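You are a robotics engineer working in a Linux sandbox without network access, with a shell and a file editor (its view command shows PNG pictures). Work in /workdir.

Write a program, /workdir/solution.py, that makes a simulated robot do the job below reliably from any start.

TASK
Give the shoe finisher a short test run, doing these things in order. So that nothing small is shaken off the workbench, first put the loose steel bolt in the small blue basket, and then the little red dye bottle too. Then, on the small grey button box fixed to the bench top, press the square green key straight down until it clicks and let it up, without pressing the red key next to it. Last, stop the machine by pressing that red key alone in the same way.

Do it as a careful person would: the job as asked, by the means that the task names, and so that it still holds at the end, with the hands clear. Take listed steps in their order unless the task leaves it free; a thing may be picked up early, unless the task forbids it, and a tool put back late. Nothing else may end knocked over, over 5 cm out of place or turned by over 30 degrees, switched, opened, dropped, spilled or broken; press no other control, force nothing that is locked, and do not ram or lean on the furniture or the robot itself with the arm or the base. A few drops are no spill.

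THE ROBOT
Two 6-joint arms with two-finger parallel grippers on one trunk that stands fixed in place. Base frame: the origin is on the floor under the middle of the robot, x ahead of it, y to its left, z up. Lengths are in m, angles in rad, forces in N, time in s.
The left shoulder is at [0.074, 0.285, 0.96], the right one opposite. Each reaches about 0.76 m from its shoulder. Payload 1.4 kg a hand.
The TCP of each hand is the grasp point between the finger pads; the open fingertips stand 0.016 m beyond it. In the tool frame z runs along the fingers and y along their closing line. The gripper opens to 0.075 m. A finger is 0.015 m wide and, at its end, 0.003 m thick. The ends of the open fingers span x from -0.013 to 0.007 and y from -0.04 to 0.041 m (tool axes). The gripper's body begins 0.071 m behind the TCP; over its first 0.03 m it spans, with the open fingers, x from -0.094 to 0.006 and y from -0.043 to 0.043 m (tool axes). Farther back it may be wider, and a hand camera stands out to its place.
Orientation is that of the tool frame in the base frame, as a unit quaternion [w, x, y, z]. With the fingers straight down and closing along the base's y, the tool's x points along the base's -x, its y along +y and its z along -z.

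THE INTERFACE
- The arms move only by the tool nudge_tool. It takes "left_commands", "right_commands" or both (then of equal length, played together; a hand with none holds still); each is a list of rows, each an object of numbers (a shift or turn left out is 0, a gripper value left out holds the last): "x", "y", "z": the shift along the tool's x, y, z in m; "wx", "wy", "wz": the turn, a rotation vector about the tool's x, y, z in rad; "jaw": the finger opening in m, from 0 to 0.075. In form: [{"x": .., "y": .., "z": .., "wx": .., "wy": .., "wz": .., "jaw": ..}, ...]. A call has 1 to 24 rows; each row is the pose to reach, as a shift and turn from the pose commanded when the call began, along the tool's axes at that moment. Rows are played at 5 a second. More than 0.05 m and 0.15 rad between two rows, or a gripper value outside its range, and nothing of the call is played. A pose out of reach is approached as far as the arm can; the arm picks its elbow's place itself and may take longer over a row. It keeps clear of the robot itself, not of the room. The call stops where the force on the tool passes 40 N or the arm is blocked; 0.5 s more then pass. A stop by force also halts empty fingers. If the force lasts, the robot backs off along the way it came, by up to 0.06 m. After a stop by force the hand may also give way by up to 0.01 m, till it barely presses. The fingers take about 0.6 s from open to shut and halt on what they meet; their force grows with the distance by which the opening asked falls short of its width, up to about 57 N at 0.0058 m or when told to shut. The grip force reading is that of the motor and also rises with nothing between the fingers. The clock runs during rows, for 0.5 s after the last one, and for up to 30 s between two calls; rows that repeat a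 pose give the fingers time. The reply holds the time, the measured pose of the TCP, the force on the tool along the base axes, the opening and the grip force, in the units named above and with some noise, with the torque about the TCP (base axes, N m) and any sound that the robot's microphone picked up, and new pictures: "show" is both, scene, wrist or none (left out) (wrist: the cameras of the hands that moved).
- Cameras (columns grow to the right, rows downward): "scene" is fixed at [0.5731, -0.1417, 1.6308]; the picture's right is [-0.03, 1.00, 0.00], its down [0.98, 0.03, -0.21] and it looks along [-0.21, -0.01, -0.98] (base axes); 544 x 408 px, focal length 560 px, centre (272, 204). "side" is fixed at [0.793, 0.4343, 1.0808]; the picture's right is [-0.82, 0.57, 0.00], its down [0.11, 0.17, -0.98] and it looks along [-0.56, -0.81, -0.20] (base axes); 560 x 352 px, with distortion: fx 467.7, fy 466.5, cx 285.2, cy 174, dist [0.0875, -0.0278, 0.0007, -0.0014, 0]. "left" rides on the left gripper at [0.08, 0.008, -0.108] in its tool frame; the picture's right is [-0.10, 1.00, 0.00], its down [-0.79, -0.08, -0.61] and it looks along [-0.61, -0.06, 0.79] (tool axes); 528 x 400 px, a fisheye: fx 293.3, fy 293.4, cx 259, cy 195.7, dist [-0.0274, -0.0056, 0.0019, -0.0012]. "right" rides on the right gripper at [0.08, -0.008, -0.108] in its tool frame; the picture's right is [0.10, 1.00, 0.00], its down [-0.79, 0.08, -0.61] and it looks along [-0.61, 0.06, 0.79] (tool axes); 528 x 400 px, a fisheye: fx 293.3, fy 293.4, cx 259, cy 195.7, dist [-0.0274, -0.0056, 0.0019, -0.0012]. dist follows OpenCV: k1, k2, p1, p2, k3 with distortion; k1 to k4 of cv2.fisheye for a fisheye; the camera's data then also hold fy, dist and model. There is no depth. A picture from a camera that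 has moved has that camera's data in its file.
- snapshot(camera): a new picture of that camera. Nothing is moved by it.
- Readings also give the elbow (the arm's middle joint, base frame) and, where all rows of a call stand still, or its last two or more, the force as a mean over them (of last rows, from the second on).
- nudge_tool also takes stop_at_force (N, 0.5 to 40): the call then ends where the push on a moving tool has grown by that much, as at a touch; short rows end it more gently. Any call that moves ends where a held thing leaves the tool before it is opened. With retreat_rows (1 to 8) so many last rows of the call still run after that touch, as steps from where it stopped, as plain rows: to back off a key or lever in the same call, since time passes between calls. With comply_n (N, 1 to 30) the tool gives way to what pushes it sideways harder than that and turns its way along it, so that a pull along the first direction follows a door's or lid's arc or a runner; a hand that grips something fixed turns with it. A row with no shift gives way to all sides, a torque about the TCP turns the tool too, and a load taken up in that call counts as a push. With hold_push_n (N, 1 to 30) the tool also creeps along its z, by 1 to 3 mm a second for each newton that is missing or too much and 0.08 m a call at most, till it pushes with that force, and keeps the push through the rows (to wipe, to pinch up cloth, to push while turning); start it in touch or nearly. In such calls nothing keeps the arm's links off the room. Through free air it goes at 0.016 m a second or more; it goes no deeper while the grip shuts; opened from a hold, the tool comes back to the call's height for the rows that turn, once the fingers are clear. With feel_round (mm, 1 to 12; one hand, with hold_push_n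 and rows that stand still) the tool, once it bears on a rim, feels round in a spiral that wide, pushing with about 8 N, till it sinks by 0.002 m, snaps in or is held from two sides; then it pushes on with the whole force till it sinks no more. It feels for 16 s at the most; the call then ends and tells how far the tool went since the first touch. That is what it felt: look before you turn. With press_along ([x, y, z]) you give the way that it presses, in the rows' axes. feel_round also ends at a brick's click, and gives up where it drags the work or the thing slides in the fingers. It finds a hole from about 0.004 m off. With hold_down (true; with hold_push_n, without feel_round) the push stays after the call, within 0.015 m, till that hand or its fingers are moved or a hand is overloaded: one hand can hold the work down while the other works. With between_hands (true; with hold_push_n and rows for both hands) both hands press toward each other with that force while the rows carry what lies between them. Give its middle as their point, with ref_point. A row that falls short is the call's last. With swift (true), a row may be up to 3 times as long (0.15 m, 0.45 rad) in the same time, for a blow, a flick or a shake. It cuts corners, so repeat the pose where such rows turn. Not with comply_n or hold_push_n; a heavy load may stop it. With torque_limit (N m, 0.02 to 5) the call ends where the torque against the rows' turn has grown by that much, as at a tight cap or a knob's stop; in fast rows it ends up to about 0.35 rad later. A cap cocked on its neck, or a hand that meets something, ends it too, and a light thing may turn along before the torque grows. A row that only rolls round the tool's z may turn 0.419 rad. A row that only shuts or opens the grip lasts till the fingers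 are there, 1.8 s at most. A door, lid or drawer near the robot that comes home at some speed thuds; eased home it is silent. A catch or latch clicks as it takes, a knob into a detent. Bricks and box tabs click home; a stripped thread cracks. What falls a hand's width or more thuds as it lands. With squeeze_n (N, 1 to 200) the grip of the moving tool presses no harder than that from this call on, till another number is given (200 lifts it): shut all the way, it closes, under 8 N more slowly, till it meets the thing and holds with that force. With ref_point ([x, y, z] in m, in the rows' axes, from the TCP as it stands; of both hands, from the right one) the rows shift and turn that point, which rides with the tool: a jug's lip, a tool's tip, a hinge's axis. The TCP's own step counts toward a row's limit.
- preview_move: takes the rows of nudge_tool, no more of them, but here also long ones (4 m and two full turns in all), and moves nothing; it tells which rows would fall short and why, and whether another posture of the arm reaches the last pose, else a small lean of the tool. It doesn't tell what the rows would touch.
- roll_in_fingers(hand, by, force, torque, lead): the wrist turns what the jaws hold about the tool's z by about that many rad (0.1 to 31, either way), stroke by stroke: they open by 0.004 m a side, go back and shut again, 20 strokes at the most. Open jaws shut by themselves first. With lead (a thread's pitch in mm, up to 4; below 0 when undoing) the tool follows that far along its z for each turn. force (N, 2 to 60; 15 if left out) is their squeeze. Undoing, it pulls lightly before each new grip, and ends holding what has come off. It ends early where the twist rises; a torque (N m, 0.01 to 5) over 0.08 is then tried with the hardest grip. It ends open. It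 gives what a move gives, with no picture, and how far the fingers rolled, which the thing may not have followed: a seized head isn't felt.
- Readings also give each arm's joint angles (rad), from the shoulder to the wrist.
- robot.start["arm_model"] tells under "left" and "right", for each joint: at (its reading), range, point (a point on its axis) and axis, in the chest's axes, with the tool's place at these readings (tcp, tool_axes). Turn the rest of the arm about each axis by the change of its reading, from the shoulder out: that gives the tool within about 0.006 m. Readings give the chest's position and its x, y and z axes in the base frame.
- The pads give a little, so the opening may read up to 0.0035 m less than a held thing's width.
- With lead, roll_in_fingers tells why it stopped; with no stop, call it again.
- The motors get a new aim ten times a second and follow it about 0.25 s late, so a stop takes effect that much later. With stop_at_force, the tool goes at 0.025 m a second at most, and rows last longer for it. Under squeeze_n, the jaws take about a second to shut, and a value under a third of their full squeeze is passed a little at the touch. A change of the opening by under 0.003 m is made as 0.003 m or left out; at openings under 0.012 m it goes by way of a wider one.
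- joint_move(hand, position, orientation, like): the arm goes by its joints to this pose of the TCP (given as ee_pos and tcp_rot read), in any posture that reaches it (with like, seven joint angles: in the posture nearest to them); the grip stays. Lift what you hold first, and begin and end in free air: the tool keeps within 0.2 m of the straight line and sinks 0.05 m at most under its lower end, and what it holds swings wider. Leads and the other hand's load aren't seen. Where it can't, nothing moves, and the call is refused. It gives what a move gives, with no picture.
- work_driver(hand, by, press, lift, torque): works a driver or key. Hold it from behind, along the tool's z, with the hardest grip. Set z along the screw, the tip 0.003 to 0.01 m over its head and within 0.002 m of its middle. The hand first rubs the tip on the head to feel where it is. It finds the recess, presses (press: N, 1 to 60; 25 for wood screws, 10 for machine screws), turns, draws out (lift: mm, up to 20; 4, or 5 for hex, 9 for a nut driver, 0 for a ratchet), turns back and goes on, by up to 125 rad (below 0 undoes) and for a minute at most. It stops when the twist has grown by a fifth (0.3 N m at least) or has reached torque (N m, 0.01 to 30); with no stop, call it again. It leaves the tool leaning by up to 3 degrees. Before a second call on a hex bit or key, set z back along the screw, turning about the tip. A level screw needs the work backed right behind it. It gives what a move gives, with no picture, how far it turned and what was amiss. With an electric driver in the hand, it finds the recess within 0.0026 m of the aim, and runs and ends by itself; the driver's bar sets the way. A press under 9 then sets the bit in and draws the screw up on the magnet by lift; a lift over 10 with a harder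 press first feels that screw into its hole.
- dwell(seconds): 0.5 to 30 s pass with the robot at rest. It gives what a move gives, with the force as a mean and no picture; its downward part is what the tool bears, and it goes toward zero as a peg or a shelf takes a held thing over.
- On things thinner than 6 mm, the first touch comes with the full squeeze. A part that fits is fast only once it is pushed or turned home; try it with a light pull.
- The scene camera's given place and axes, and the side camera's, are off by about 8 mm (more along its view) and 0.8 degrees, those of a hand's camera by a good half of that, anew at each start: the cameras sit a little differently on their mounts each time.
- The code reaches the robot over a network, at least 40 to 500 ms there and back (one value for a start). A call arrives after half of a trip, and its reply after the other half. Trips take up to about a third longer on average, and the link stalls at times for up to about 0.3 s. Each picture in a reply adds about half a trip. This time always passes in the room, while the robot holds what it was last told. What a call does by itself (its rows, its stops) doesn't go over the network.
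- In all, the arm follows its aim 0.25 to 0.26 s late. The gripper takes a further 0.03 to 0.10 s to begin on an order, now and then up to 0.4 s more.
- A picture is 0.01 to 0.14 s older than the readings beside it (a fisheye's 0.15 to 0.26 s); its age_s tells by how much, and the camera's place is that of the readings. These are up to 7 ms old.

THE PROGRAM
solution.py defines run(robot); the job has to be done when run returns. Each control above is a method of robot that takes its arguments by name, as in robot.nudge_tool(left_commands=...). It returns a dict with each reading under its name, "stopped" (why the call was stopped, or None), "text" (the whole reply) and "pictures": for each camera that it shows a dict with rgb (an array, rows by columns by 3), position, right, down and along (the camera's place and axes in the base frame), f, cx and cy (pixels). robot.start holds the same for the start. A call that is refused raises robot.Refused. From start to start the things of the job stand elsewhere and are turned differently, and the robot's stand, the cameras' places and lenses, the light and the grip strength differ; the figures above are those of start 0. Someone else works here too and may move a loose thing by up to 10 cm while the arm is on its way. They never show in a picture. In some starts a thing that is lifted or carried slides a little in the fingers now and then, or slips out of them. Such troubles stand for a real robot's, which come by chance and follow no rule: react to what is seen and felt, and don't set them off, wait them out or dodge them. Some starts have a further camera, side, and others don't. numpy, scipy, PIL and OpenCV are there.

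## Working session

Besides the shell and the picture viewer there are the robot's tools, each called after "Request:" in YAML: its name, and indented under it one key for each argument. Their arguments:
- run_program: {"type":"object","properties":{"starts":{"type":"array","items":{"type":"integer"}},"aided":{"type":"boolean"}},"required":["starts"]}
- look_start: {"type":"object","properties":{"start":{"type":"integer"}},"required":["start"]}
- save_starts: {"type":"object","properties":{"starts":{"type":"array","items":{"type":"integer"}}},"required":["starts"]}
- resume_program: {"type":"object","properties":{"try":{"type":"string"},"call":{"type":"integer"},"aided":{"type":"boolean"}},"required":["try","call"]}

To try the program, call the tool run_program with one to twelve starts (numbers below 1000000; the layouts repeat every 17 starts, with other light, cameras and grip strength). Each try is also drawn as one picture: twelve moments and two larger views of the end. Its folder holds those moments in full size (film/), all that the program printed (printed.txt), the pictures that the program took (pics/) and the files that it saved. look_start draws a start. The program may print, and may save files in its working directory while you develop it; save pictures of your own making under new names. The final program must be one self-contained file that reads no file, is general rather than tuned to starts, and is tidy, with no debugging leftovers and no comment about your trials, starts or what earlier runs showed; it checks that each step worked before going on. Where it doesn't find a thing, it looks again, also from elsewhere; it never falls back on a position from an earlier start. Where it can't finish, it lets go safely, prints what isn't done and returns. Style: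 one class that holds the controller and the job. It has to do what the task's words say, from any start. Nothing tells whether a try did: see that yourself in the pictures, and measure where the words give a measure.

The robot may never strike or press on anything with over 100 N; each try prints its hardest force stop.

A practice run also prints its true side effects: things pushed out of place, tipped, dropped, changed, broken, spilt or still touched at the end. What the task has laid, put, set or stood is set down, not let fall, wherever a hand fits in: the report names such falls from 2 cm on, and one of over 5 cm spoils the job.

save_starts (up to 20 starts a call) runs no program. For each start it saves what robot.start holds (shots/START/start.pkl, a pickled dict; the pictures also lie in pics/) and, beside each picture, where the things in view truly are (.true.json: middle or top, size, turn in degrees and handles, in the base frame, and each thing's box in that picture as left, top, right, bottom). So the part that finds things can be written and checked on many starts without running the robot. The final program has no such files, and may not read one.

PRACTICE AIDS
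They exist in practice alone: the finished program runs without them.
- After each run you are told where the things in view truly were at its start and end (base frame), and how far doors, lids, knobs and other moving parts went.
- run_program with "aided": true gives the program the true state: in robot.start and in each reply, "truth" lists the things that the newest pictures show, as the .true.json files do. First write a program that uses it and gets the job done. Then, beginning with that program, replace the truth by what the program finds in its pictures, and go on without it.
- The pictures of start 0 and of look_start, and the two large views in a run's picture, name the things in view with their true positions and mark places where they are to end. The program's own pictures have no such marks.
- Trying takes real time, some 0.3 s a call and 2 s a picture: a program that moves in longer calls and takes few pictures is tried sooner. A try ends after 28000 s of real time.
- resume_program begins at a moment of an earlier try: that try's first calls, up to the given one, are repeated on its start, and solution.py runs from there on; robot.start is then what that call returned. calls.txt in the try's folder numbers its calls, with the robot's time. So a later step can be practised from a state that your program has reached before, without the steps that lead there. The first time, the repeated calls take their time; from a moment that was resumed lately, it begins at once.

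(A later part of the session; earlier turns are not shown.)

View /workdir/view/scene_0.png

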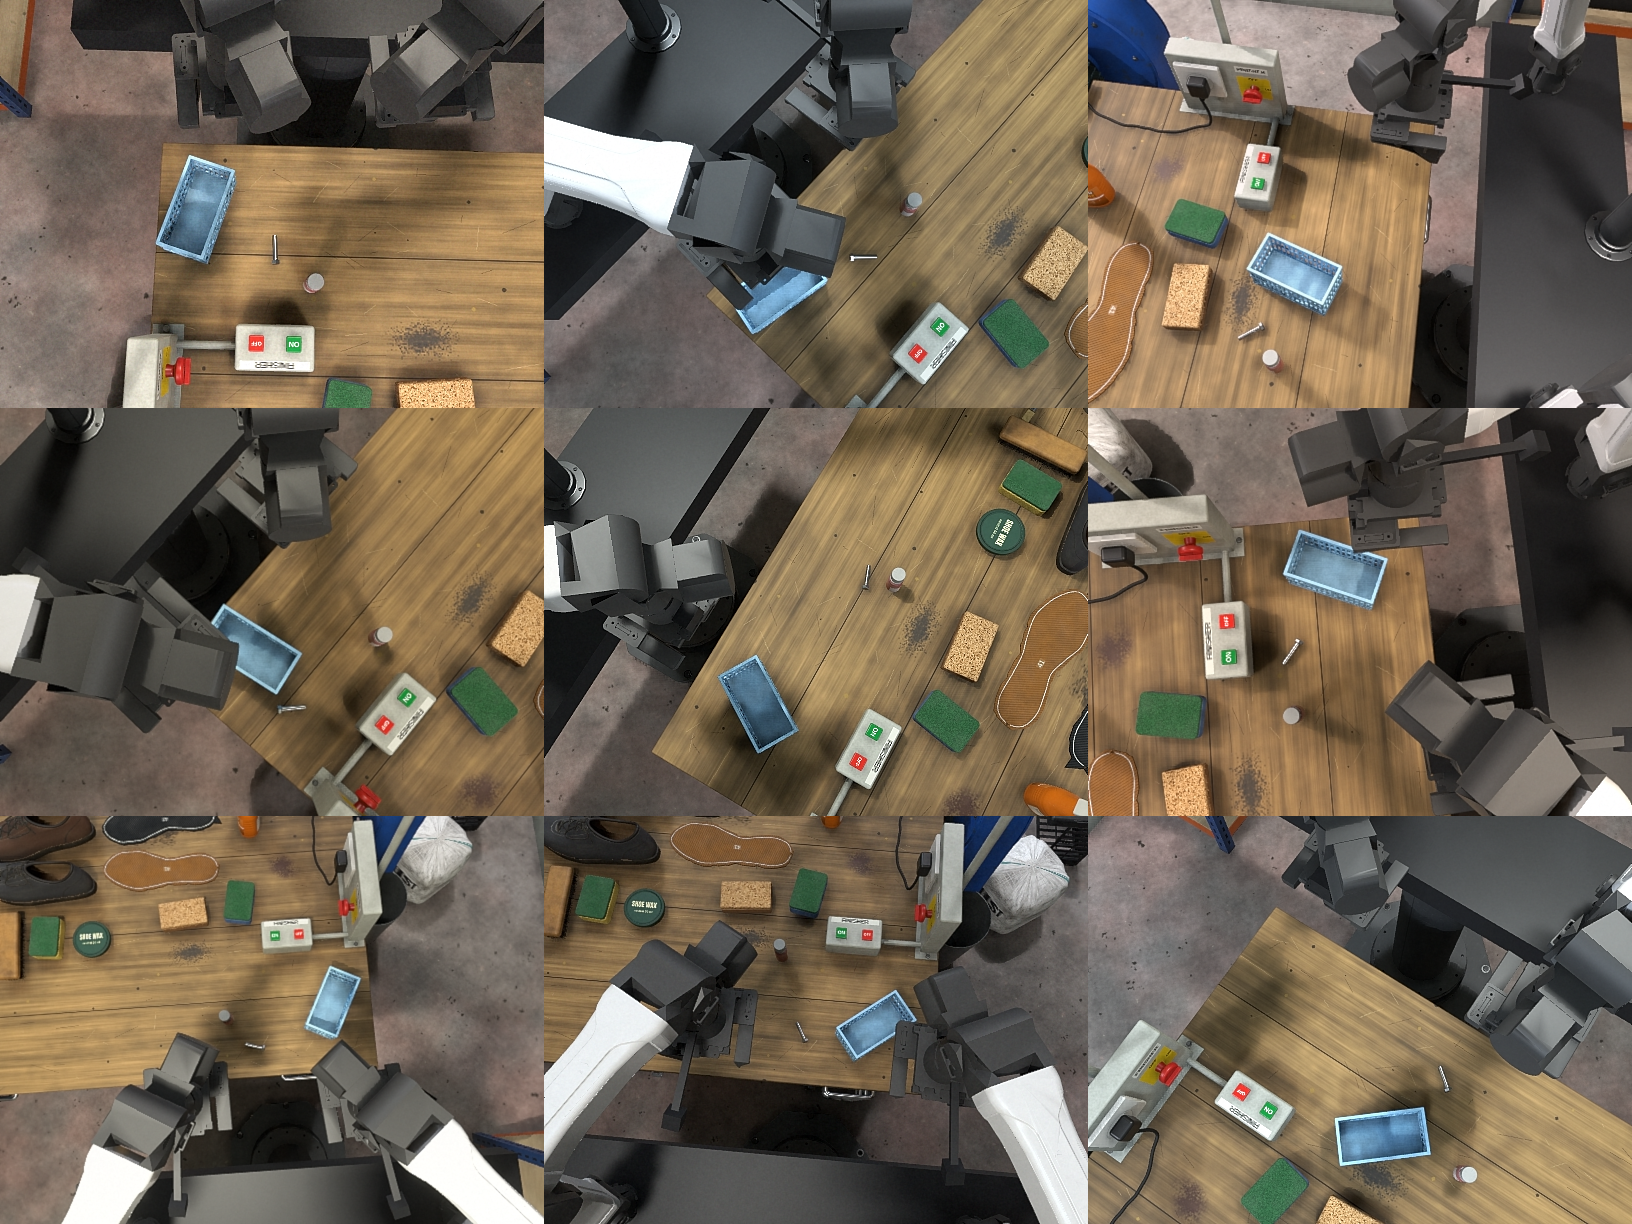

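View /workdir/view/scene_1.png

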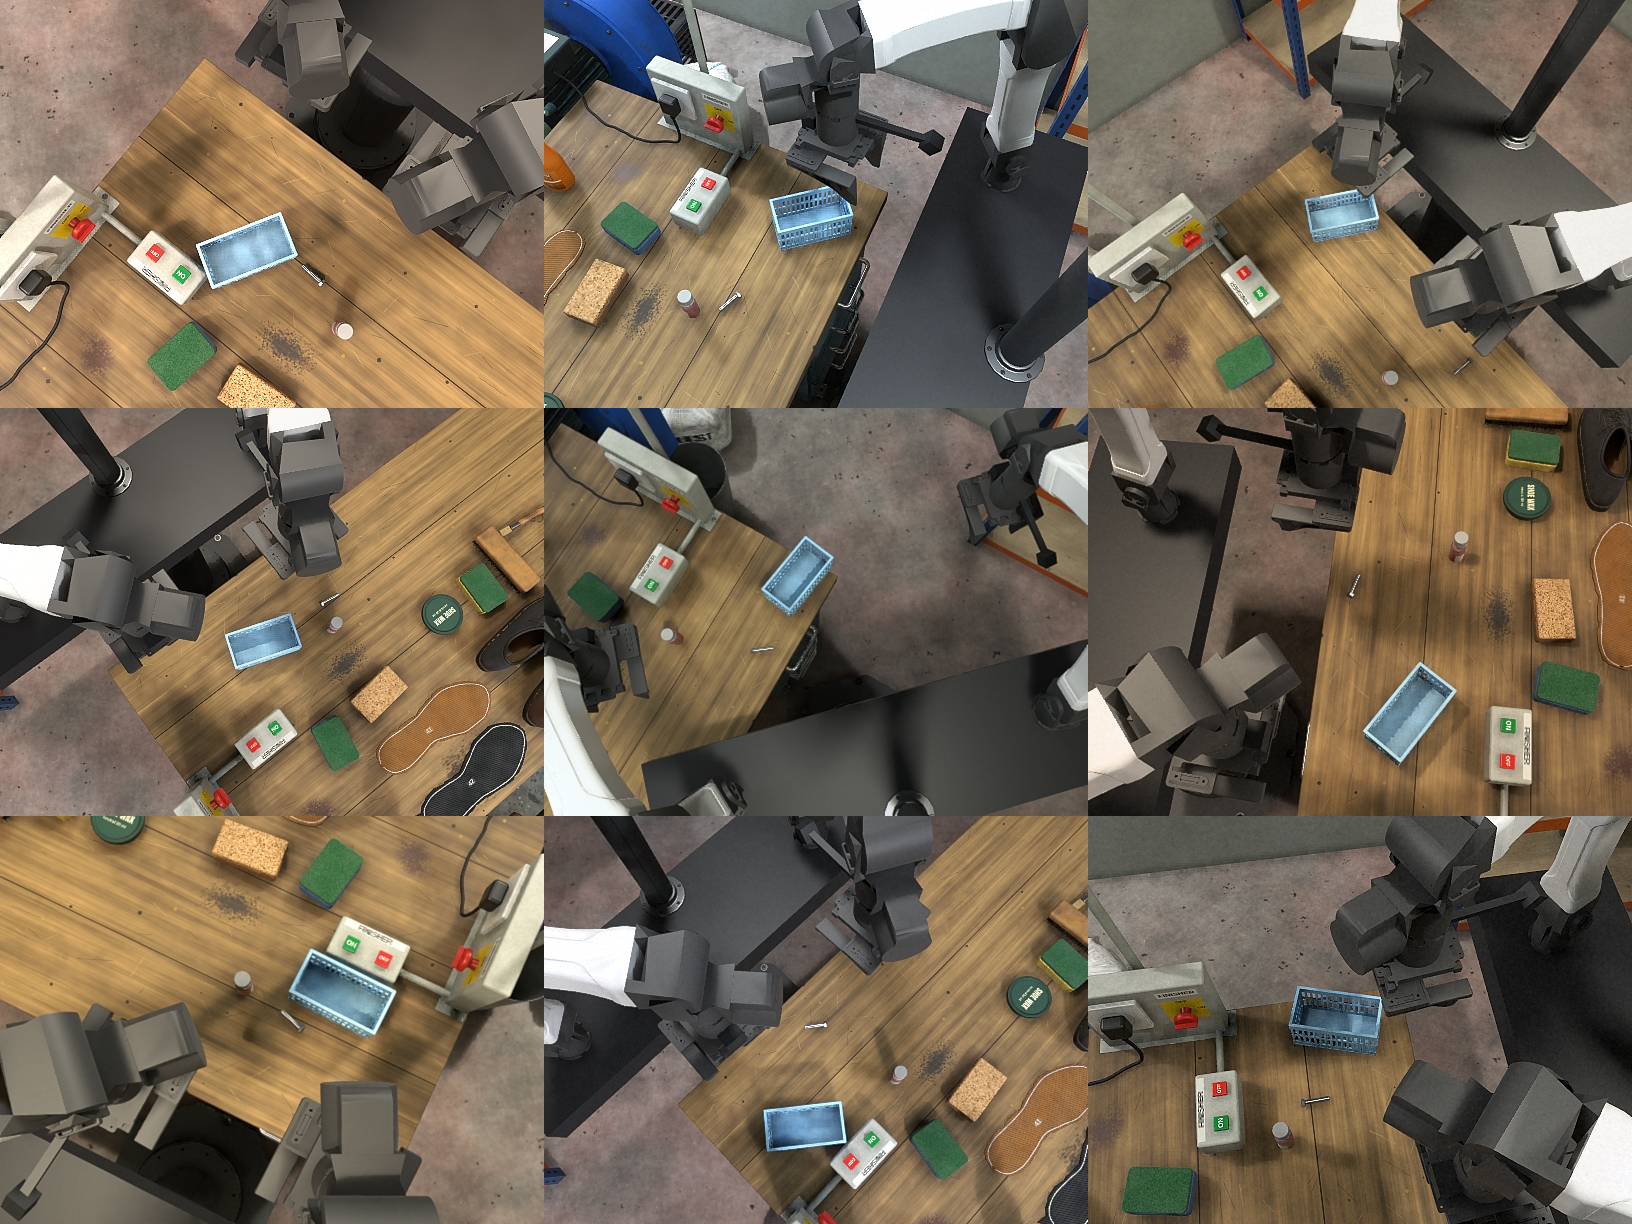

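View /workdir/view/right_0.png

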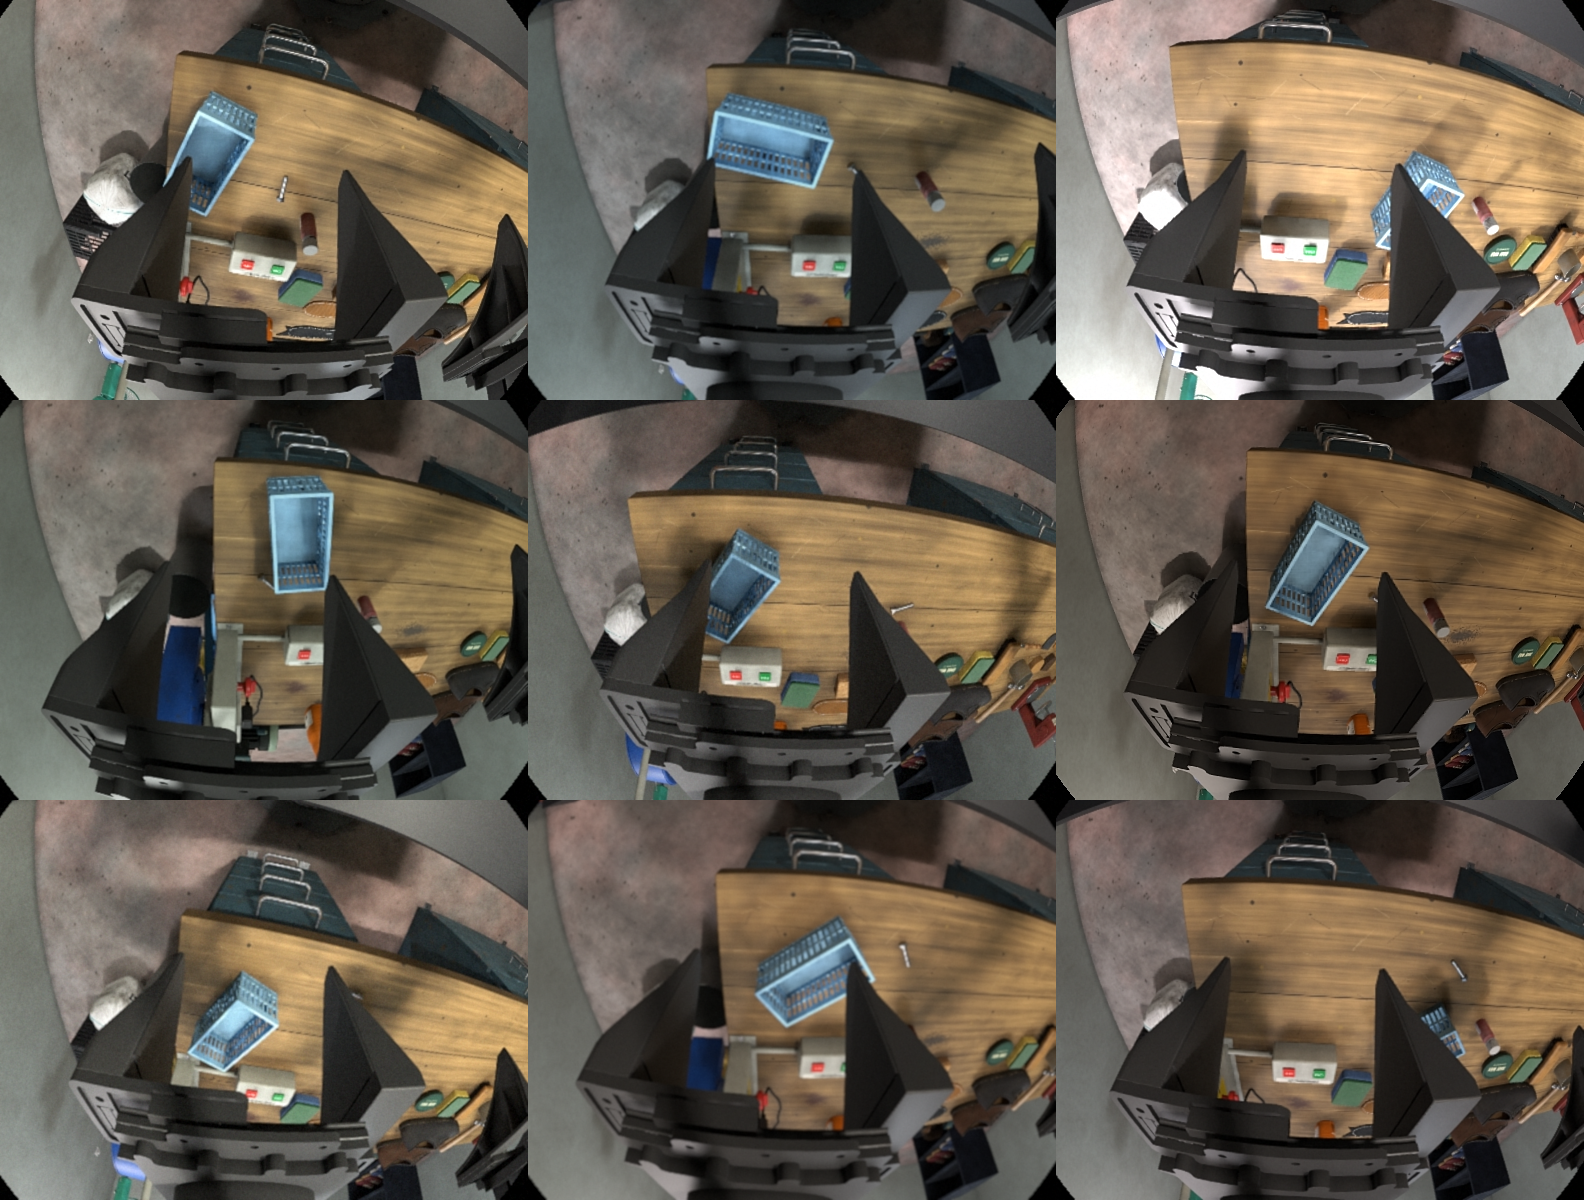

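View /workdir/view/side_0.png

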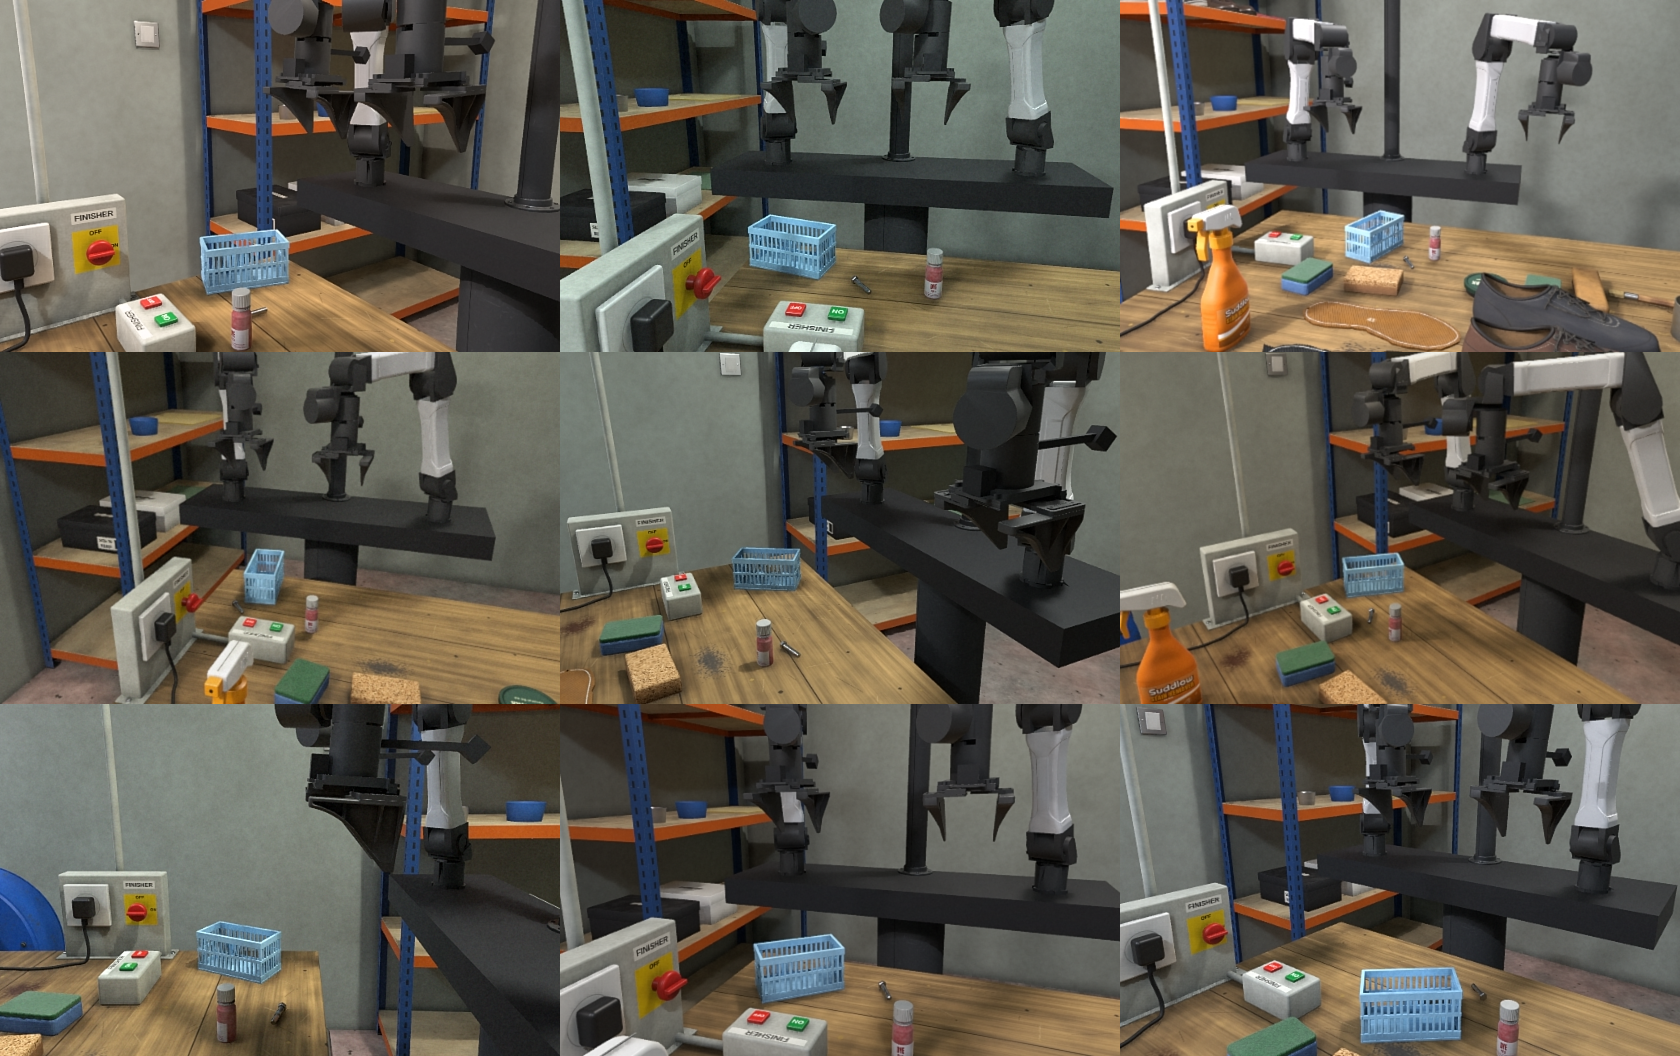

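```bash
cd /workdir; cat > dev/z.py <<'E'
import pickle,numpy as np,cv2
from PIL import Image
def L(s,c): return pickle.load(open(f'shots/{s}/start.pkl','rb'))['pictures'][c]['rgb']
def crop(im,x,y,w,h,k,g=1.0):
    c=im[y:y+h,x:x+w].astype(float)/255
    return cv2.resize((255*c**g).astype(np.uint8),None,fx=k,fy=k,interpolation=cv2.INTER_CUBIC)
a=crop(L(6,'side'),290,0,220,180,3,.55); b=crop(L(4,'side'),340,0,220,180,3,.55)
b=crop(L(4,'side'),340,60,220,180,3,.55)
c=crop(L(7,'side'),300,0,220,180,3,.55); d=crop(L(6,'side'),90,172,220,180,3,1)
Image.fromarray(np.vstack([np.hstack([a,b]),np.hstack([c,d])])).save('view/z.png')
E
python3 dev/z.py
```

```text
(no output)
```

View /workdir/view/z.png

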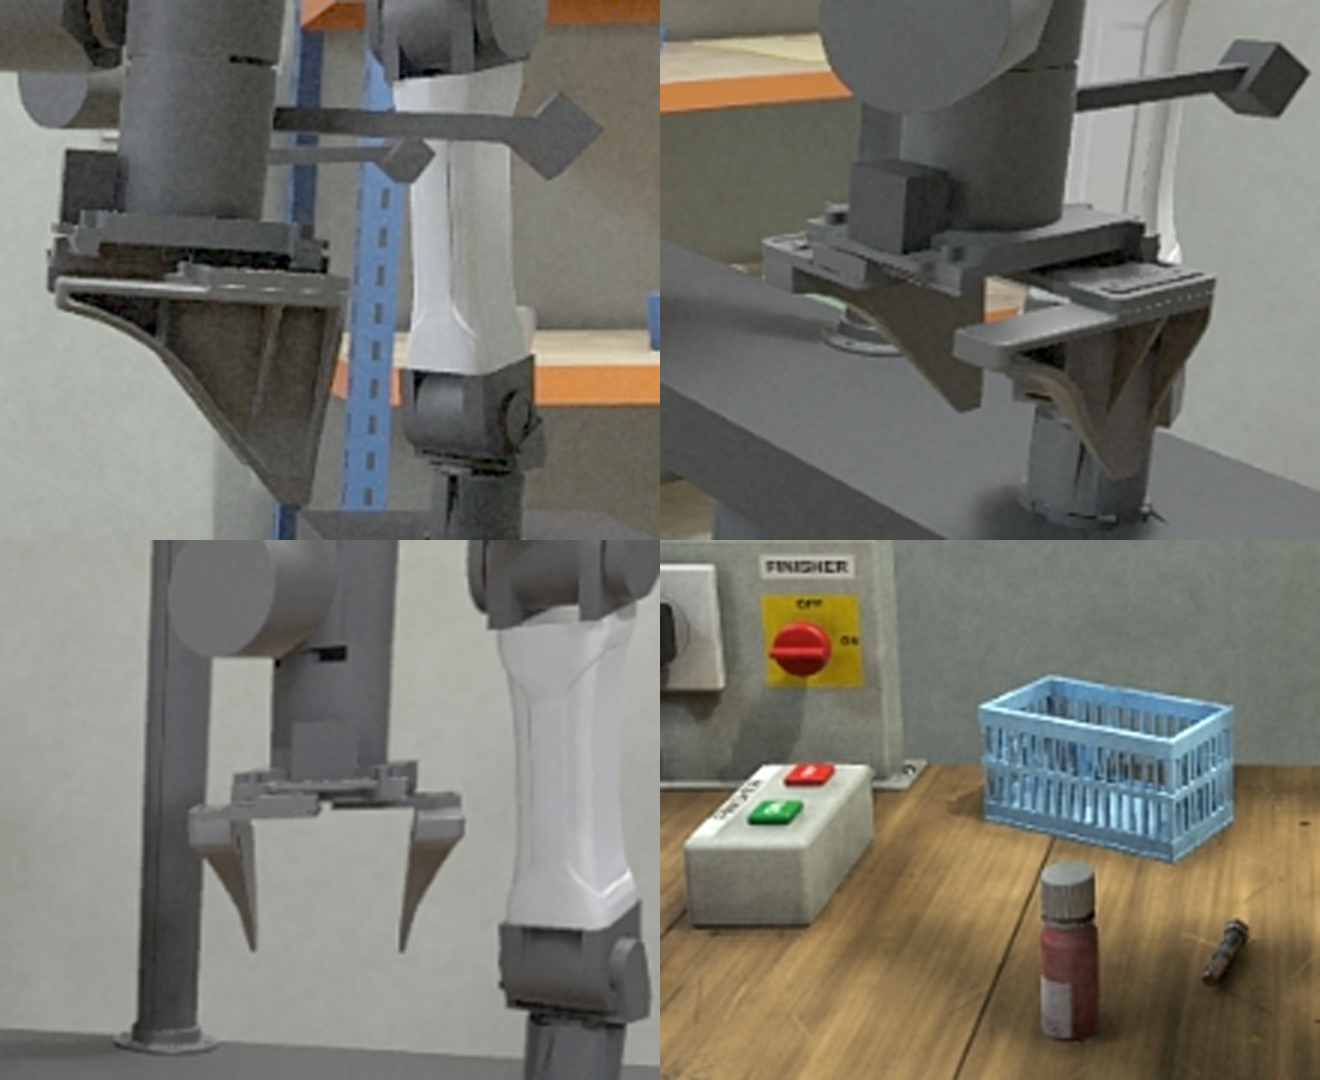

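```bash
cd /workdir; cat > solution.py <<'E'
import numpy as np, pickle, os, sys, time
from scipy.spatial.transform import Rotation as Rot
LOG=[]
def quat(q): return Rot.from_quat([q[1],q[2],q[3],q[0]]).as_matrix()
def orient(yaw,pitch=0.,roll=0.):
    return (Rot.from_euler('z',yaw)*Rot.from_euler('x',roll)*Rot.from_euler('y',np.pi-pitch)).as_matrix()
class X:
    def __init__(s,r): s.r=r; s.last=r.start; s.truth={}; s.note(r.start,'start')
    def note(s,rep,tag):
        s.last=rep; LOG.append((tag,rep))
        for t in rep.get('truth',[]) or []:
            if isinstance(t,dict): s.truth[t['name']]=t
    def pose(s,h): return np.array(s.last[h+'_ee_pos']),quat(s.last[h+'_tcp_rot'])
    def move(s,h,p,R=None,jaw=None,step=.03,tag='',hold=0,**kw):
        p0,R0=s.pose(h); R=R0 if R is None else R
        d=R0.T@(np.array(p)-p0); w=Rot.from_matrix(R0.T@R).as_rotvec()
        n=int(max(1,np.ceil(np.linalg.norm(d)/step),np.ceil(np.linalg.norm(w)/.12)))
        rows=[]
        for i in list(range(1,n+1))+[n]*hold:
            row=dict(zip(['x','y','z','wx','wy','wz'],map(float,np.r_[d,w]*i/n)))
            if jaw is not None: row['jaw']=jaw
            rows.append(row)
        rep=s.r.nudge_tool(**{h+'_commands':rows},**kw); s.note(rep,tag)
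        p1,R1=s.pose(h)
        print(tag,'t',rep['t'],'err mm',np.round(1000*(p1-p),1),'deg',np.round(np.degrees(Rot.from_matrix(R1@R.T).as_rotvec()),1),'F',rep[h+'_wrist_force'],'gap',rep[h+'_finger_gap'],rep[h+'_grip_force'],'stop',rep['stopped'],{k:v for k,v in rep.items() if 'sound' in k or 'hear' in k})
        return rep
def run(robot):
    print(os.getcwd(), os.path.exists('/workdir/dev'), type(robot.start.get('truth')))
    x=X(robot); T=x.truth
    try:
        x.move('left',[.24,.42,1.0],tag='park')
        b=np.array(T['bolt']['centre']); R=orient(np.radians(3))
        for z in (.92,.86,.80):
            x.move('right',[b[0],b[1],z],R,tag='down')
            x.move('right',[b[0],b[1],z],R,tag='fix')
            x.move('right',[b[0],b[1],z],R,tag='fix',show='both')
        x.move('right',[b[0],b[1],.775],R,jaw=.03,tag='near',show='wrist')
        r=x.move('right',[b[0],b[1],.745],R,step=.004,stop_at_force=6,tag='touch',show='both'); print(r['text'])
        p,_=x.pose('right')
        r=x.move('right',p,None,jaw=0,tag='shut',show='wrist',hold=3,squeeze_n=25); print(r['text'])
        x.move('right',[b[0],b[1],.87],R,tag='lift',show='both')
        k=np.array(T['small basket']['centre']); a=np.radians(T['small basket']['yaw']+90); R=orient(a); u=np.array([np.cos(a),np.sin(a),0])
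        q=k-.035*u
        x.move('right',[q[0],q[1],.87],R,tag='over')
        x.move('right',[q[0],q[1],.85],R,tag='over',show='both')
        r=x.move('right',[q[0],q[1],.755],R,step=.005,stop_at_force=6,tag='in',show='both'); print(r['text'])
        p,_=x.pose('right')
        r=x.move('right',p,None,jaw=.018,tag='open',show='wrist',hold=3); print(r['text'])
        x.move('right',[q[0],q[1],.88],R,tag='out',show='both')
        b=np.array(T['small dye bottle']['centre']); R=orient(a+.5,np.radians(15))
        x.move('right',[b[0],b[1],.88],R,jaw=.06,tag='bottle')
        x.move('right',[b[0],b[1],.86],R,tag='bottle',show='both')
        x.move('right',[b[0],b[1],.79],R,tag='bottle',step=.015)
        x.move('right',[b[0],b[1],.79],R,tag='bottle',show='both')
        p,_=x.pose('right')
        x.move('right',p,None,jaw=0,tag='shut',show='wrist',hold=3,squeeze_n=20)
        x.move('right',[b[0],b[1],.89],R,tag='lift',show='both')
        q=k+.02*u; R=orient(a,np.radians(15))
        x.move('right',[q[0],q[1],.89],R,tag='over')
        x.move('right',[q[0],q[1],.885],R,tag='over',show='both')
        r=x.move('right',[q[0],q[1],.785],R,step=.005,stop_at_force=5,tag='in',show='both'); print(r['text'])
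        p,_=x.pose('right')
        r=x.move('right',p,None,jaw=.038,tag='open',show='wrist',hold=3)
        x.move('right',[q[0],q[1],.88],R,tag='out',show='both')
        for n in ('green','red'):
            g=np.array(T[n+' bench button']['centre']); R=orient(np.radians(15),np.radians(30))
            x.move('right',[g[0],g[1],.87],R,jaw=0,tag=n)
            x.move('right',[g[0],g[1],.835],R,tag=n)
            x.move('right',[g[0],g[1],.835],R,tag=n,show='both')
            r=x.move('right',[g[0],g[1],.785],R,step=.003,stop_at_force=15,tag='press',show='both'); print(r['text'])
            r=x.move('right',[g[0],g[1],.87],R,tag='up',show='both'); print(r['text'])
            r=robot.dwell(seconds=1.0); x.note(r,'dwell'); print(r['text'])
    finally:
        pickle.dump(LOG,open('log.pkl','wb'))
E
```

```text
(no output)
```

Request:
run_program:
  starts: [0]
  aided: true

```text
start 0: the program ran to its end; ended at 74 s after 42 calls; force stops 0; side effects: none; picture: runs/002_start0/film.png
truly, at the start (base frame, m): bolt middle [0.468, -0.122, 0.746], turned 93.0 degrees; small basket middle [0.415, -0.241, 0.777], turned -107.0 degrees; small dye bottle middle [0.52, -0.064, 0.776], turned 90.0 degrees; green bench button middle [0.609, -0.093, 0.793], slid to -0.0 (shut 0.0, open 0.005); red bench button middle [0.609, -0.147, 0.793], slid to -0.0 (shut 0.0, open 0.005); bottle cap middle [0.52, -0.064, 0.808], turned 90.0 degrees; red isolator switch middle [0.645, -0.249, 0.84], turned to 90.0 degrees (shut 0.0, open 90.0); top narrow drawer middle [0.451, -0.145, 0.601], slid to 0.0 (shut 0.0, open 0.27)
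truly, at the end (base frame, m): bolt middle [0.468, -0.122, 0.746], turned 93.0 degrees; small basket middle [0.4, -0.243, 0.777], turned -99.0 degrees; small dye bottle middle [0.404, -0.225, 0.757], turned -101.0 degrees; green bench button middle [0.609, -0.093, 0.793], slid to -0.0 (shut 0.0, open 0.005); red bench button middle [0.609, -0.147, 0.793], slid to -0.0 (shut 0.0, open 0.005); red isolator switch middle [0.645, -0.249, 0.84], turned to 90.0 degrees (shut 0.0, open 90.0); shoe finisher plug middle [0.745, -0.255, 0.85], turned -180.0 degrees; scouring sponge middle [0.71, -0.015, 0.756]; bottle cap middle [0.374, -0.219, 0.757], turned -101.0 degrees; top narrow drawer middle [0.451, -0.145, 0.601], slid to 0.0 (shut 0.0, open 0.27); sanding block middle [0.69, 0.12, 0.755], turned 95.0 degrees; shoe finisher cord middle [0.884, -0.229, 0.756]; sole heel middle [0.81, 0.064, 0.742], turned to 0.0 degrees (shut 0.0, open 50.0); small spray bottle middle [0.93, -0.05, 0.852], turned -180.0 degrees; sole waist middle [0.81, 0.112, 0.742], turned to -0.0 degrees (shut 0.0, open 50.0); gum sole middle [0.812, 0.17, 0.742], turned 87.0 degrees
truly, parts that move: green bench button slides from 0 (shut) to 5 (open) mm: -0 at the start, -0 to 5 on the way, -0 at the end; red bench button slides from 0 (shut) to 5 (open) mm: -0 at the start, -0 to 2 on the way, -0 at the end; red isolator switch turns from 0 (shut) to 90 (open) degrees: 90 at the start, 90 to 90 on the way, 90 at the end; top narrow drawer slides from 0 (shut) to 270 (open) mm: 0 at the start, 0 to 0 on the way, 0 at the end; sole heel turns from 0 (shut) to 50 (open) degrees: 0 at the start, 0 to 0 on the way, 0 at the end; sole waist turns from 0 (shut) to 50 (open) degrees: -0 at the start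, -0 to -0 on the way, -0 at the end; second narrow drawer slides from 0 (shut) to 270 (open) mm: 0 at the start, 0 to 0 on the way, 0 at the end; sole ball turns from 0 (shut) to 50 (open) degrees: 0 at the start, 0 to 0 on the way, 0 at the end
 [ 0.5 -1.5  0.1] F [-5.8, -1.6, 4.7] gap 0.0 0.1 stop None {}
t: 71.4
left_ee_pos: [0.2379, 0.4191, 0.9979]
left_tcp_rot: [-0.005, 0.002, 1.0, 0.0]
left_wrist_force: [0.6, -0.4, 0.2]
left_torque: [0.01, 0.01, 0.01]
left_finger_gap: 0.0751
left_grip_force: 0.0
left_joint angles: [-0.49, -0.068, 0.0, 1.822, 1.396, 1.576, -0.492]
left_elbow: [0.0618, 0.301, 1.2231]
right_ee_pos: [0.6144, -0.1461, 0.8114]
right_tcp_rot: [0.27, -0.126, 0.954, 0.036]
right_wrist_force: [-5.8, -1.6, 4.7]
right_torque: [-0.05, 0.05, -0.04]
right_finger_gap: 0.0
right_grip_force: 0.1
right_joint angles: [0.271, 1.004, 0.0, 1.059, 0.527, 1.574, 0.009]
right_elbow: [0.2941, -0.235, 1.1019]
right joints allow a turn about the tool's z of: [2.094, -2.094]
chest position: [-0.0001, 0.0, 0.96]
chest axes: [[1.0, 0.0, 0.0001], [0.0, 1.0, 0.0], [-0.0001, 0.0, 1.0]]
up t 72.5 err mm [ -3.3  -0.6 -30. ] deg [-0.5  1.8  0. ] F [4.8, 1.2, -1.5] gap 0.0 0.1 stop None {}
t: 72.5
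left_ee_pos: [0.2379, 0.4192, 0.9979]
left_tcp_rot: [-0.005, 0.002, 1.0, 0.0]
left_wrist_force: [-0.2, -0.1, 0.4]
left_torque: [0.04, -0.01, 0.06]
left_finger_gap: 0.0751
left_grip_force: 0.1
left_joint angles: [-0.49, -0.068, 0.0, 1.822, 1.396, 1.576, -0.492]
left_elbow: [0.0618, 0.301, 1.2231]
right_ee_pos: [0.6057, -0.1476, 0.84]
right_tcp_rot: [0.241, -0.127, 0.962, 0.032]
right_wrist_force: [4.8, 1.2, -1.5]
right_torque: [0.03, -0.04, 0.0]
right_finger_gap: 0.0
right_grip_force: 0.1
right_joint angles: [0.272, 0.997, 0.0, 0.935, 0.719, 1.574, 0.009]
right_elbow: [0.293, -0.2351, 1.1031]
right joints allow a turn about the tool's z of: [2.094, -2.094]
chest position: [-0.0, 0.0, 0.96]
chest axes: [[1.0, 0.0, 0.0], [0.0, 1.0, 0.0], [0.0, 0.0, 1.0]]
t: 74.3
left_ee_pos: [0.2379, 0.4192, 0.9979]
left_tcp_rot: [-0.005, 0.002, 1.0, 0.0]
left_wrist_force: [0.0, 0.2, 0.9]
left_mean force: [0.02, -0.35, -0.1]
left_torque: [-0.01, 0.04, 0.03]
left_finger_gap: 0.0751
left_grip_force: 0.1
left_joint angles: [-0.49, -0.068, 0.0, 1.822, 1.396, 1.576, -0.492]
left_elbow: [0.0618, 0.301, 1.2231]
right_ee_pos: [0.6057, -0.1476, 0.8399]
right_tcp_rot: [0.241, -0.127, 0.962, 0.032]
right_wrist_force: [1.4, -0.1, -1.0]
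right_mean force: [1.4, 0.43, -1.47]
right_torque: [-0.02, -0.02, -0.01]
right_finger_gap: 0.0
right_grip_force: 0.0
right_joint angles: [0.272, 0.997, 0.0, 0.935, 0.719, 1.574, 0.009]
right_elbow: [0.293, -0.2351, 1.1031]
chest position: [-0.0, 0.0, 0.96]
chest axes: [[1.0, 0.0, 0.0], [0.0, 1.0, 0.0], [0.0, 0.0, 1.0]]
```

```bash
cd /workdir/runs/002_start0; ls . pics | head -40 | tr '\n' ' '; grep -vE '^(left_|right_|chest|t:|right joints)' printed.txt | cut -c1-200; head -5 calls.txt | cut -c1-200
```

```text
.: calls.txt film film.png log.pkl pics printed.txt solution.py  pics: 000_left.json 000_left.png 000_right.json 000_right.png 000_scene.json 000_scene.png 000_side.json 000_side.png 005_right.json 005_right.png 005_scene.json 005_scene.png 008_right.json 008_right.png 008_scene.json 008_scene.png 011_right.json 011_right.png 011_scene.json 011_scene.png 012_right.json 012_right.png 013_right.json 013_right.png 013_scene.json 013_scene.png 014_right.json 014_right.png 015_right.json 015_right.png /workdir/runs/002_start0 True <class 'list'>
park t 3.4 err mm [-2.3 -0.6 -2.2] deg [ 0.3  0.5 -0. ] F [-3.3, -2.7, -3.3] gap 0.0751 0.2 stop None {}
down t 5.7 err mm [-0.3  1.8  1.8] deg [ 0.5 -0.6 -0.4] F [-10.4, -4.7, -3.0] gap 0.0751 0.2 stop None {}
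fix t 6.5 err mm [-1.7 -0.7 -3.1] deg [0.1 0.3 0.2] F [-5.5, -1.5, -1.2] gap 0.0751 0.2 stop None {}
fix t 7.3 err mm [-1.7 -0.7 -3.1] deg [0.1 0.3 0.2] F [-3.1, -0.6, -0.6] gap 0.0751 0.1 stop None {}
down t 8.6 err mm [-2.   0.  -6.3] deg [-0.5  0.8  0.3] F [12.1, 4.5, 0.1] gap 0.0751 0.1 stop None {}
fix t 9.4 err mm [-0.5 -0.9 -2. ] deg [-0.1  0.2  0.1] F [2.7, 2.2, -0.4] gap 0.0751 0.0 stop None {}
fix t 10.2 err mm [-0.9 -0.8 -0.1] deg [-0.1  0.2  0.1] F [-2.1, -0.6, 0.5] gap 0.0751 0.0 stop None {}
down t 11.4 err mm [ 7.5  4.2 17.4] deg [ 1.  -2.5  0.1] F [1.2, 0.1, 3.1] gap 0.0751 0.0 stop None {}
fix t 12.2 err mm [-1.2 -1.  -3.8] deg [-0.4  0.4 -0.1] F [1.2, -0.2, 1.8] gap 0.0751 0.0 stop None {}
fix t 13.1 err mm [-1.6 -0.9 -3. ] deg [-0.4  0.6 -0. ] F [-1.5, -0.3, -1.0] gap 0.0751 0.1 stop None {}
near t 14.1 err mm [3.5 0.4 4.5] deg [ 0.5 -0.9 -0.3] F [5.3, 2.7, 2.5] gap 0.0304 0.1 stop None {}
touch t 15.5 err mm [ 1.6  1.  29.7] deg [ 0.4 -0.7 -0.1] F [-0.1, 0.0, -1.5] gap 0.0304 0.0 stop stopped in row 4 (right hand): the force on the tool changed by as much as was asked; the commanded po
stopped in row 4 (right hand): the force on the tool changed by as much as was asked; the commanded pose now lies on the row's line, as far along as the tool got
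shut t 18.5 err mm [1.6 0.6 1.1] deg [ 0.  -0.3 -0. ] F [3.8, 1.5, -0.6] gap 0.0 24.0 stop None {}
lift t 20.1 err mm [-2.1 -0.3 -3. ] deg [-0.2  0.7 -0. ] F [7.5, 2.9, -0.6] gap 0.0 24.7 stop None {}
over t 21.9 err mm [ 3.8  3.  -0.6] deg [ 0.2 -0.1  0.4] F [6.2, 0.7, -0.7] gap 0.0 24.0 stop None {}
over t 22.7 err mm [1.1 0.9 4.4] deg [ 0.1 -0.8  0.3] F [5.7, 0.1, 0.2] gap 0.0 23.9 stop None {}
in t 27.6 err mm [-0.  -3.6 12.6] deg [ 0.  -0.5 -0.5] F [0.1, 0.3, 1.5] gap 0.0 23.7 stop stopped in row 20 (right hand): the force on the tool changed by as much as was asked; the commanded pose now
stopped in row 20 (right hand): the force on the tool changed by as much as was asked; the commanded pose now lies on the row's line, as far along as the tool got
open t 29.5 err mm [-0.5  0.2  0.2] deg [-0.1  0.1 -0. ] F [0.1, -0.3, 0.3] gap 0.018 0.1 stop None {}
out t 31.0 err mm [-5.2  0.1 -8.3] deg [-0.3  1.2 -0.2] F [1.0, -1.1, -3.1] gap 0.018 0.1 stop None {}
bottle t 33.4 err mm [ 4.9  0.5 11.6] deg [ 0.8 -1.  -0.4] F [-12.3, -6.9, -2.7] gap 0.06 0.1 stop None {}
bottle t 34.4 err mm [ -3.7  -1.7 -10.6] deg [-0.6  1.2  0.2] F [14.4, 7.2, 0.4] gap 0.06 0.1 stop None {}
bottle t 36.0 err mm [ 5.7  2.8 15.8] deg [ 0.5 -1.2  0.2] F [-7.0, -3.5, -0.3] gap 0.06 0.0 stop None {}
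bottle t 36.8 err mm [1.4 0.  0.9] deg [ 0.1 -0.5  0.2] F [3.8, 1.6, 1.2] gap 0.06 0.0 stop None {}
shut t 40.8 err mm [-0.4  0.  -2.2] deg [-0.   0.2  0. ] F [-0.1, 0.0, 0.7] gap 0.0249 16.2 stop None {}
lift t 42.3 err mm [ 0.8  0.4 -1.4] deg [ 0.1 -0.2  0.3] F [-4.3, -2.3, -1.7] gap 0.0249 16.4 stop None {}
over t 44.6 err mm [-3.  -0.1 -1.5] deg [-0.4  1.6 -0.1] F [-1.7, 0.4, -1.8] gap 0.0249 16.4 stop None {}
over t 45.4 err mm [-1.7  0.9 -1.1] deg [-0.3  0.  -0.1] F [3.9, 0.7, -1.0] gap 0.0249 17.0 stop None {}
in t 50.2 err mm [4.8 0.7 5.6] deg [-0.  -1.3 -0.1] F [4.2, 2.1, 1.3] gap 0.0249 16.7 stop None {}
open t 52.0 err mm [-0.1  0.2 -0.1] deg [ 0.   0.1 -0. ] F [-0.1, 0.7, 0.5] gap 0.036 0.1 stop None {}
out t 53.3 err mm [ -5.3  -2.7 -11.6] deg [-0.2  1.1  0. ] F [-0.5, 0.0, -3.9] gap 0.036 0.0 stop None {}
green t 55.7 err mm [ 1.8 -0.4 17.4] deg [ 0.3 -1.4 -0.7] F [-14.9, -5.9, -1.8] gap 0.0 0.1 stop None {}
green t 56.7 err mm [2.8 1.6 4.2] deg [ 0.3 -0.4  0.1] F [-1.7, -0.2, 1.5] gap 0.0 0.0 stop None {}
green t 57.6 err mm [-2.4  0.  -8.2] deg [-0.3  0.7  0.3] F [11.3, 4.7, -0.5] gap 0.0 0.0 stop None {}
press t 61.1 err mm [ 4.5  0.5 22.9] deg [ 0.3 -1.   0.3] F [3.8, 1.7, 8.3] gap 0.0 0.0 stop None {'heard': 'click'}
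heard: click
up t 62.5 err mm [ -3.1  -3.1 -29.4] deg [-0.6  1.5  0.2] F [-7.6, -2.4, -2.4] gap 0.0 0.1 stop None {}
red t 65.4 err mm [ 0.5  2.1 -2.3] deg [-0.2  0.3 -0.5] F [0.8, 0.1, -0.2] gap 0.0 0.1 stop None {}
red t 66.5 err mm [0.6 0.3 3.4] deg [ 0.2 -0.4  0. ] F [11.5, 4.4, 0.0] gap 0.0 0.1 stop None {}
red t 67.4 err mm [-2.2 -0.3 -2.8] deg [0.1 0.1 0. ] F [7.5, 2.5, -0.1] gap 0.0 0.0 stop None {}
press t 71.4 err mm [ 5.4  0.9 26.4] deg [ 0.5 -1.5  0.1] F [-5.8, -1.6, 4.7] gap 0.0 0.1 stop None {}
up t 72.5 err mm [ -3.3  -0.6 -30. ] deg [-0.5  1.8  0. ] F [4.8, 1.2, -1.5] gap 0.0 0.1 stop None {}
1 3.4 s nudge_tool
2 5.7 s nudge_tool
3 6.5 s nudge_tool
4 7.3 s nudge_tool
5 8.6 s nudge_tool
```

View /workdir/runs/002_start0/film.png

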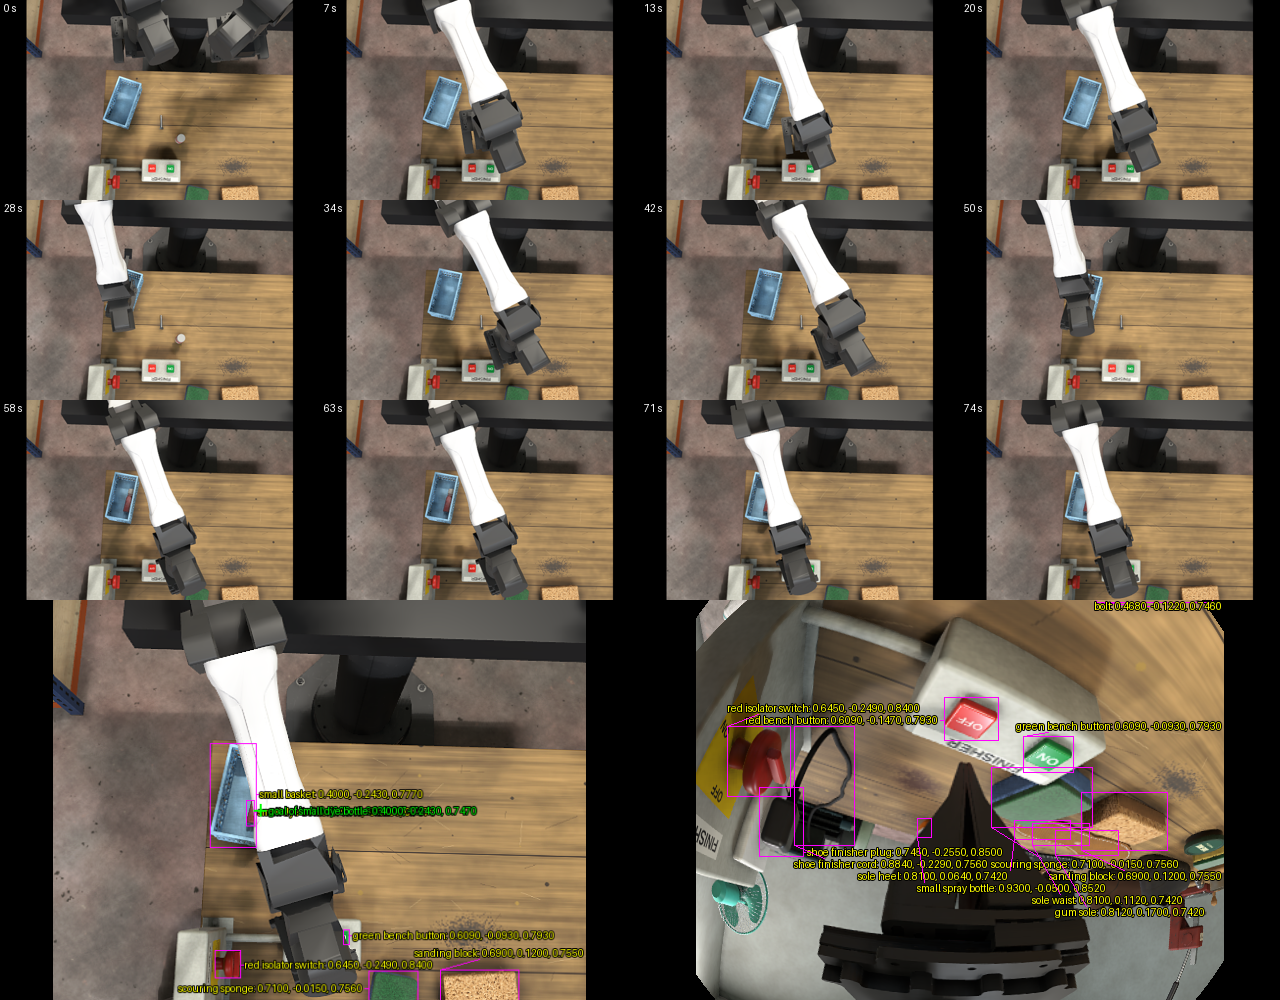

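```bash
cd /workdir; cat > dev/mont.py <<'E'
import sys,glob,numpy as np,cv2
def montage(ims,path,cols=3,scale=1.0,labels=None):
    ims=[cv2.resize(i,None,fx=scale,fy=scale,interpolation=cv2.INTER_AREA if scale<1 else cv2.INTER_CUBIC) if scale!=1 else i.copy() for i in ims]
    ims=[np.dstack([i]*3) if i.ndim==2 else i for i in ims]
    h=max(i.shape[0] for i in ims); w=max(i.shape[1] for i in ims); rows=-(-len(ims)//cols)
    M=np.zeros((rows*h,cols*w,3),np.uint8)
    for k,i in enumerate(ims):
        y,x=k//cols*h,k%cols*w; M[y:y+i.shape[0],x:x+i.shape[1]]=i
        if labels: cv2.putText(M,str(labels[k]),(x+3,y+14),0,.45,(255,255,0),1,cv2.LINE_AA)
    cv2.imwrite(path,M[...,::-1])
if __name__=='__main__':
    d,cols,scale=sys.argv[1],int(sys.argv[2]),float(sys.argv[3]); fs=[]
    for n in sys.argv[4:]: fs+=sorted(glob.glob(f'{d}/pics/{n}*.png'))
    montage([cv2.imread(f)[...,::-1] for f in fs],'/workdir/view/m.png',cols,scale,[f.split('/')[-1][:-4] for f in fs])
E
ls runs/002_start0/pics/*right.png | xargs -n1 basename | tr '\n' ' '; python3 dev/mont.py runs/002_start0 3 1 008_r 011_r 014_r 017_r 018_r 022_r 024_r 028_r 029_r
```

```text
000_right.png 005_right.png 008_right.png 011_right.png 012_right.png 013_right.png 014_right.png 015_right.png 017_right.png 018_right.png 019_right.png 020_right.png 022_right.png 024_right.png 025_right.png 026_right.png 028_right.png 029_right.png 030_right.png 031_right.png 034_right.png 035_right.png 036_right.png 040_right.png 041_right.png 042_right.png 
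```

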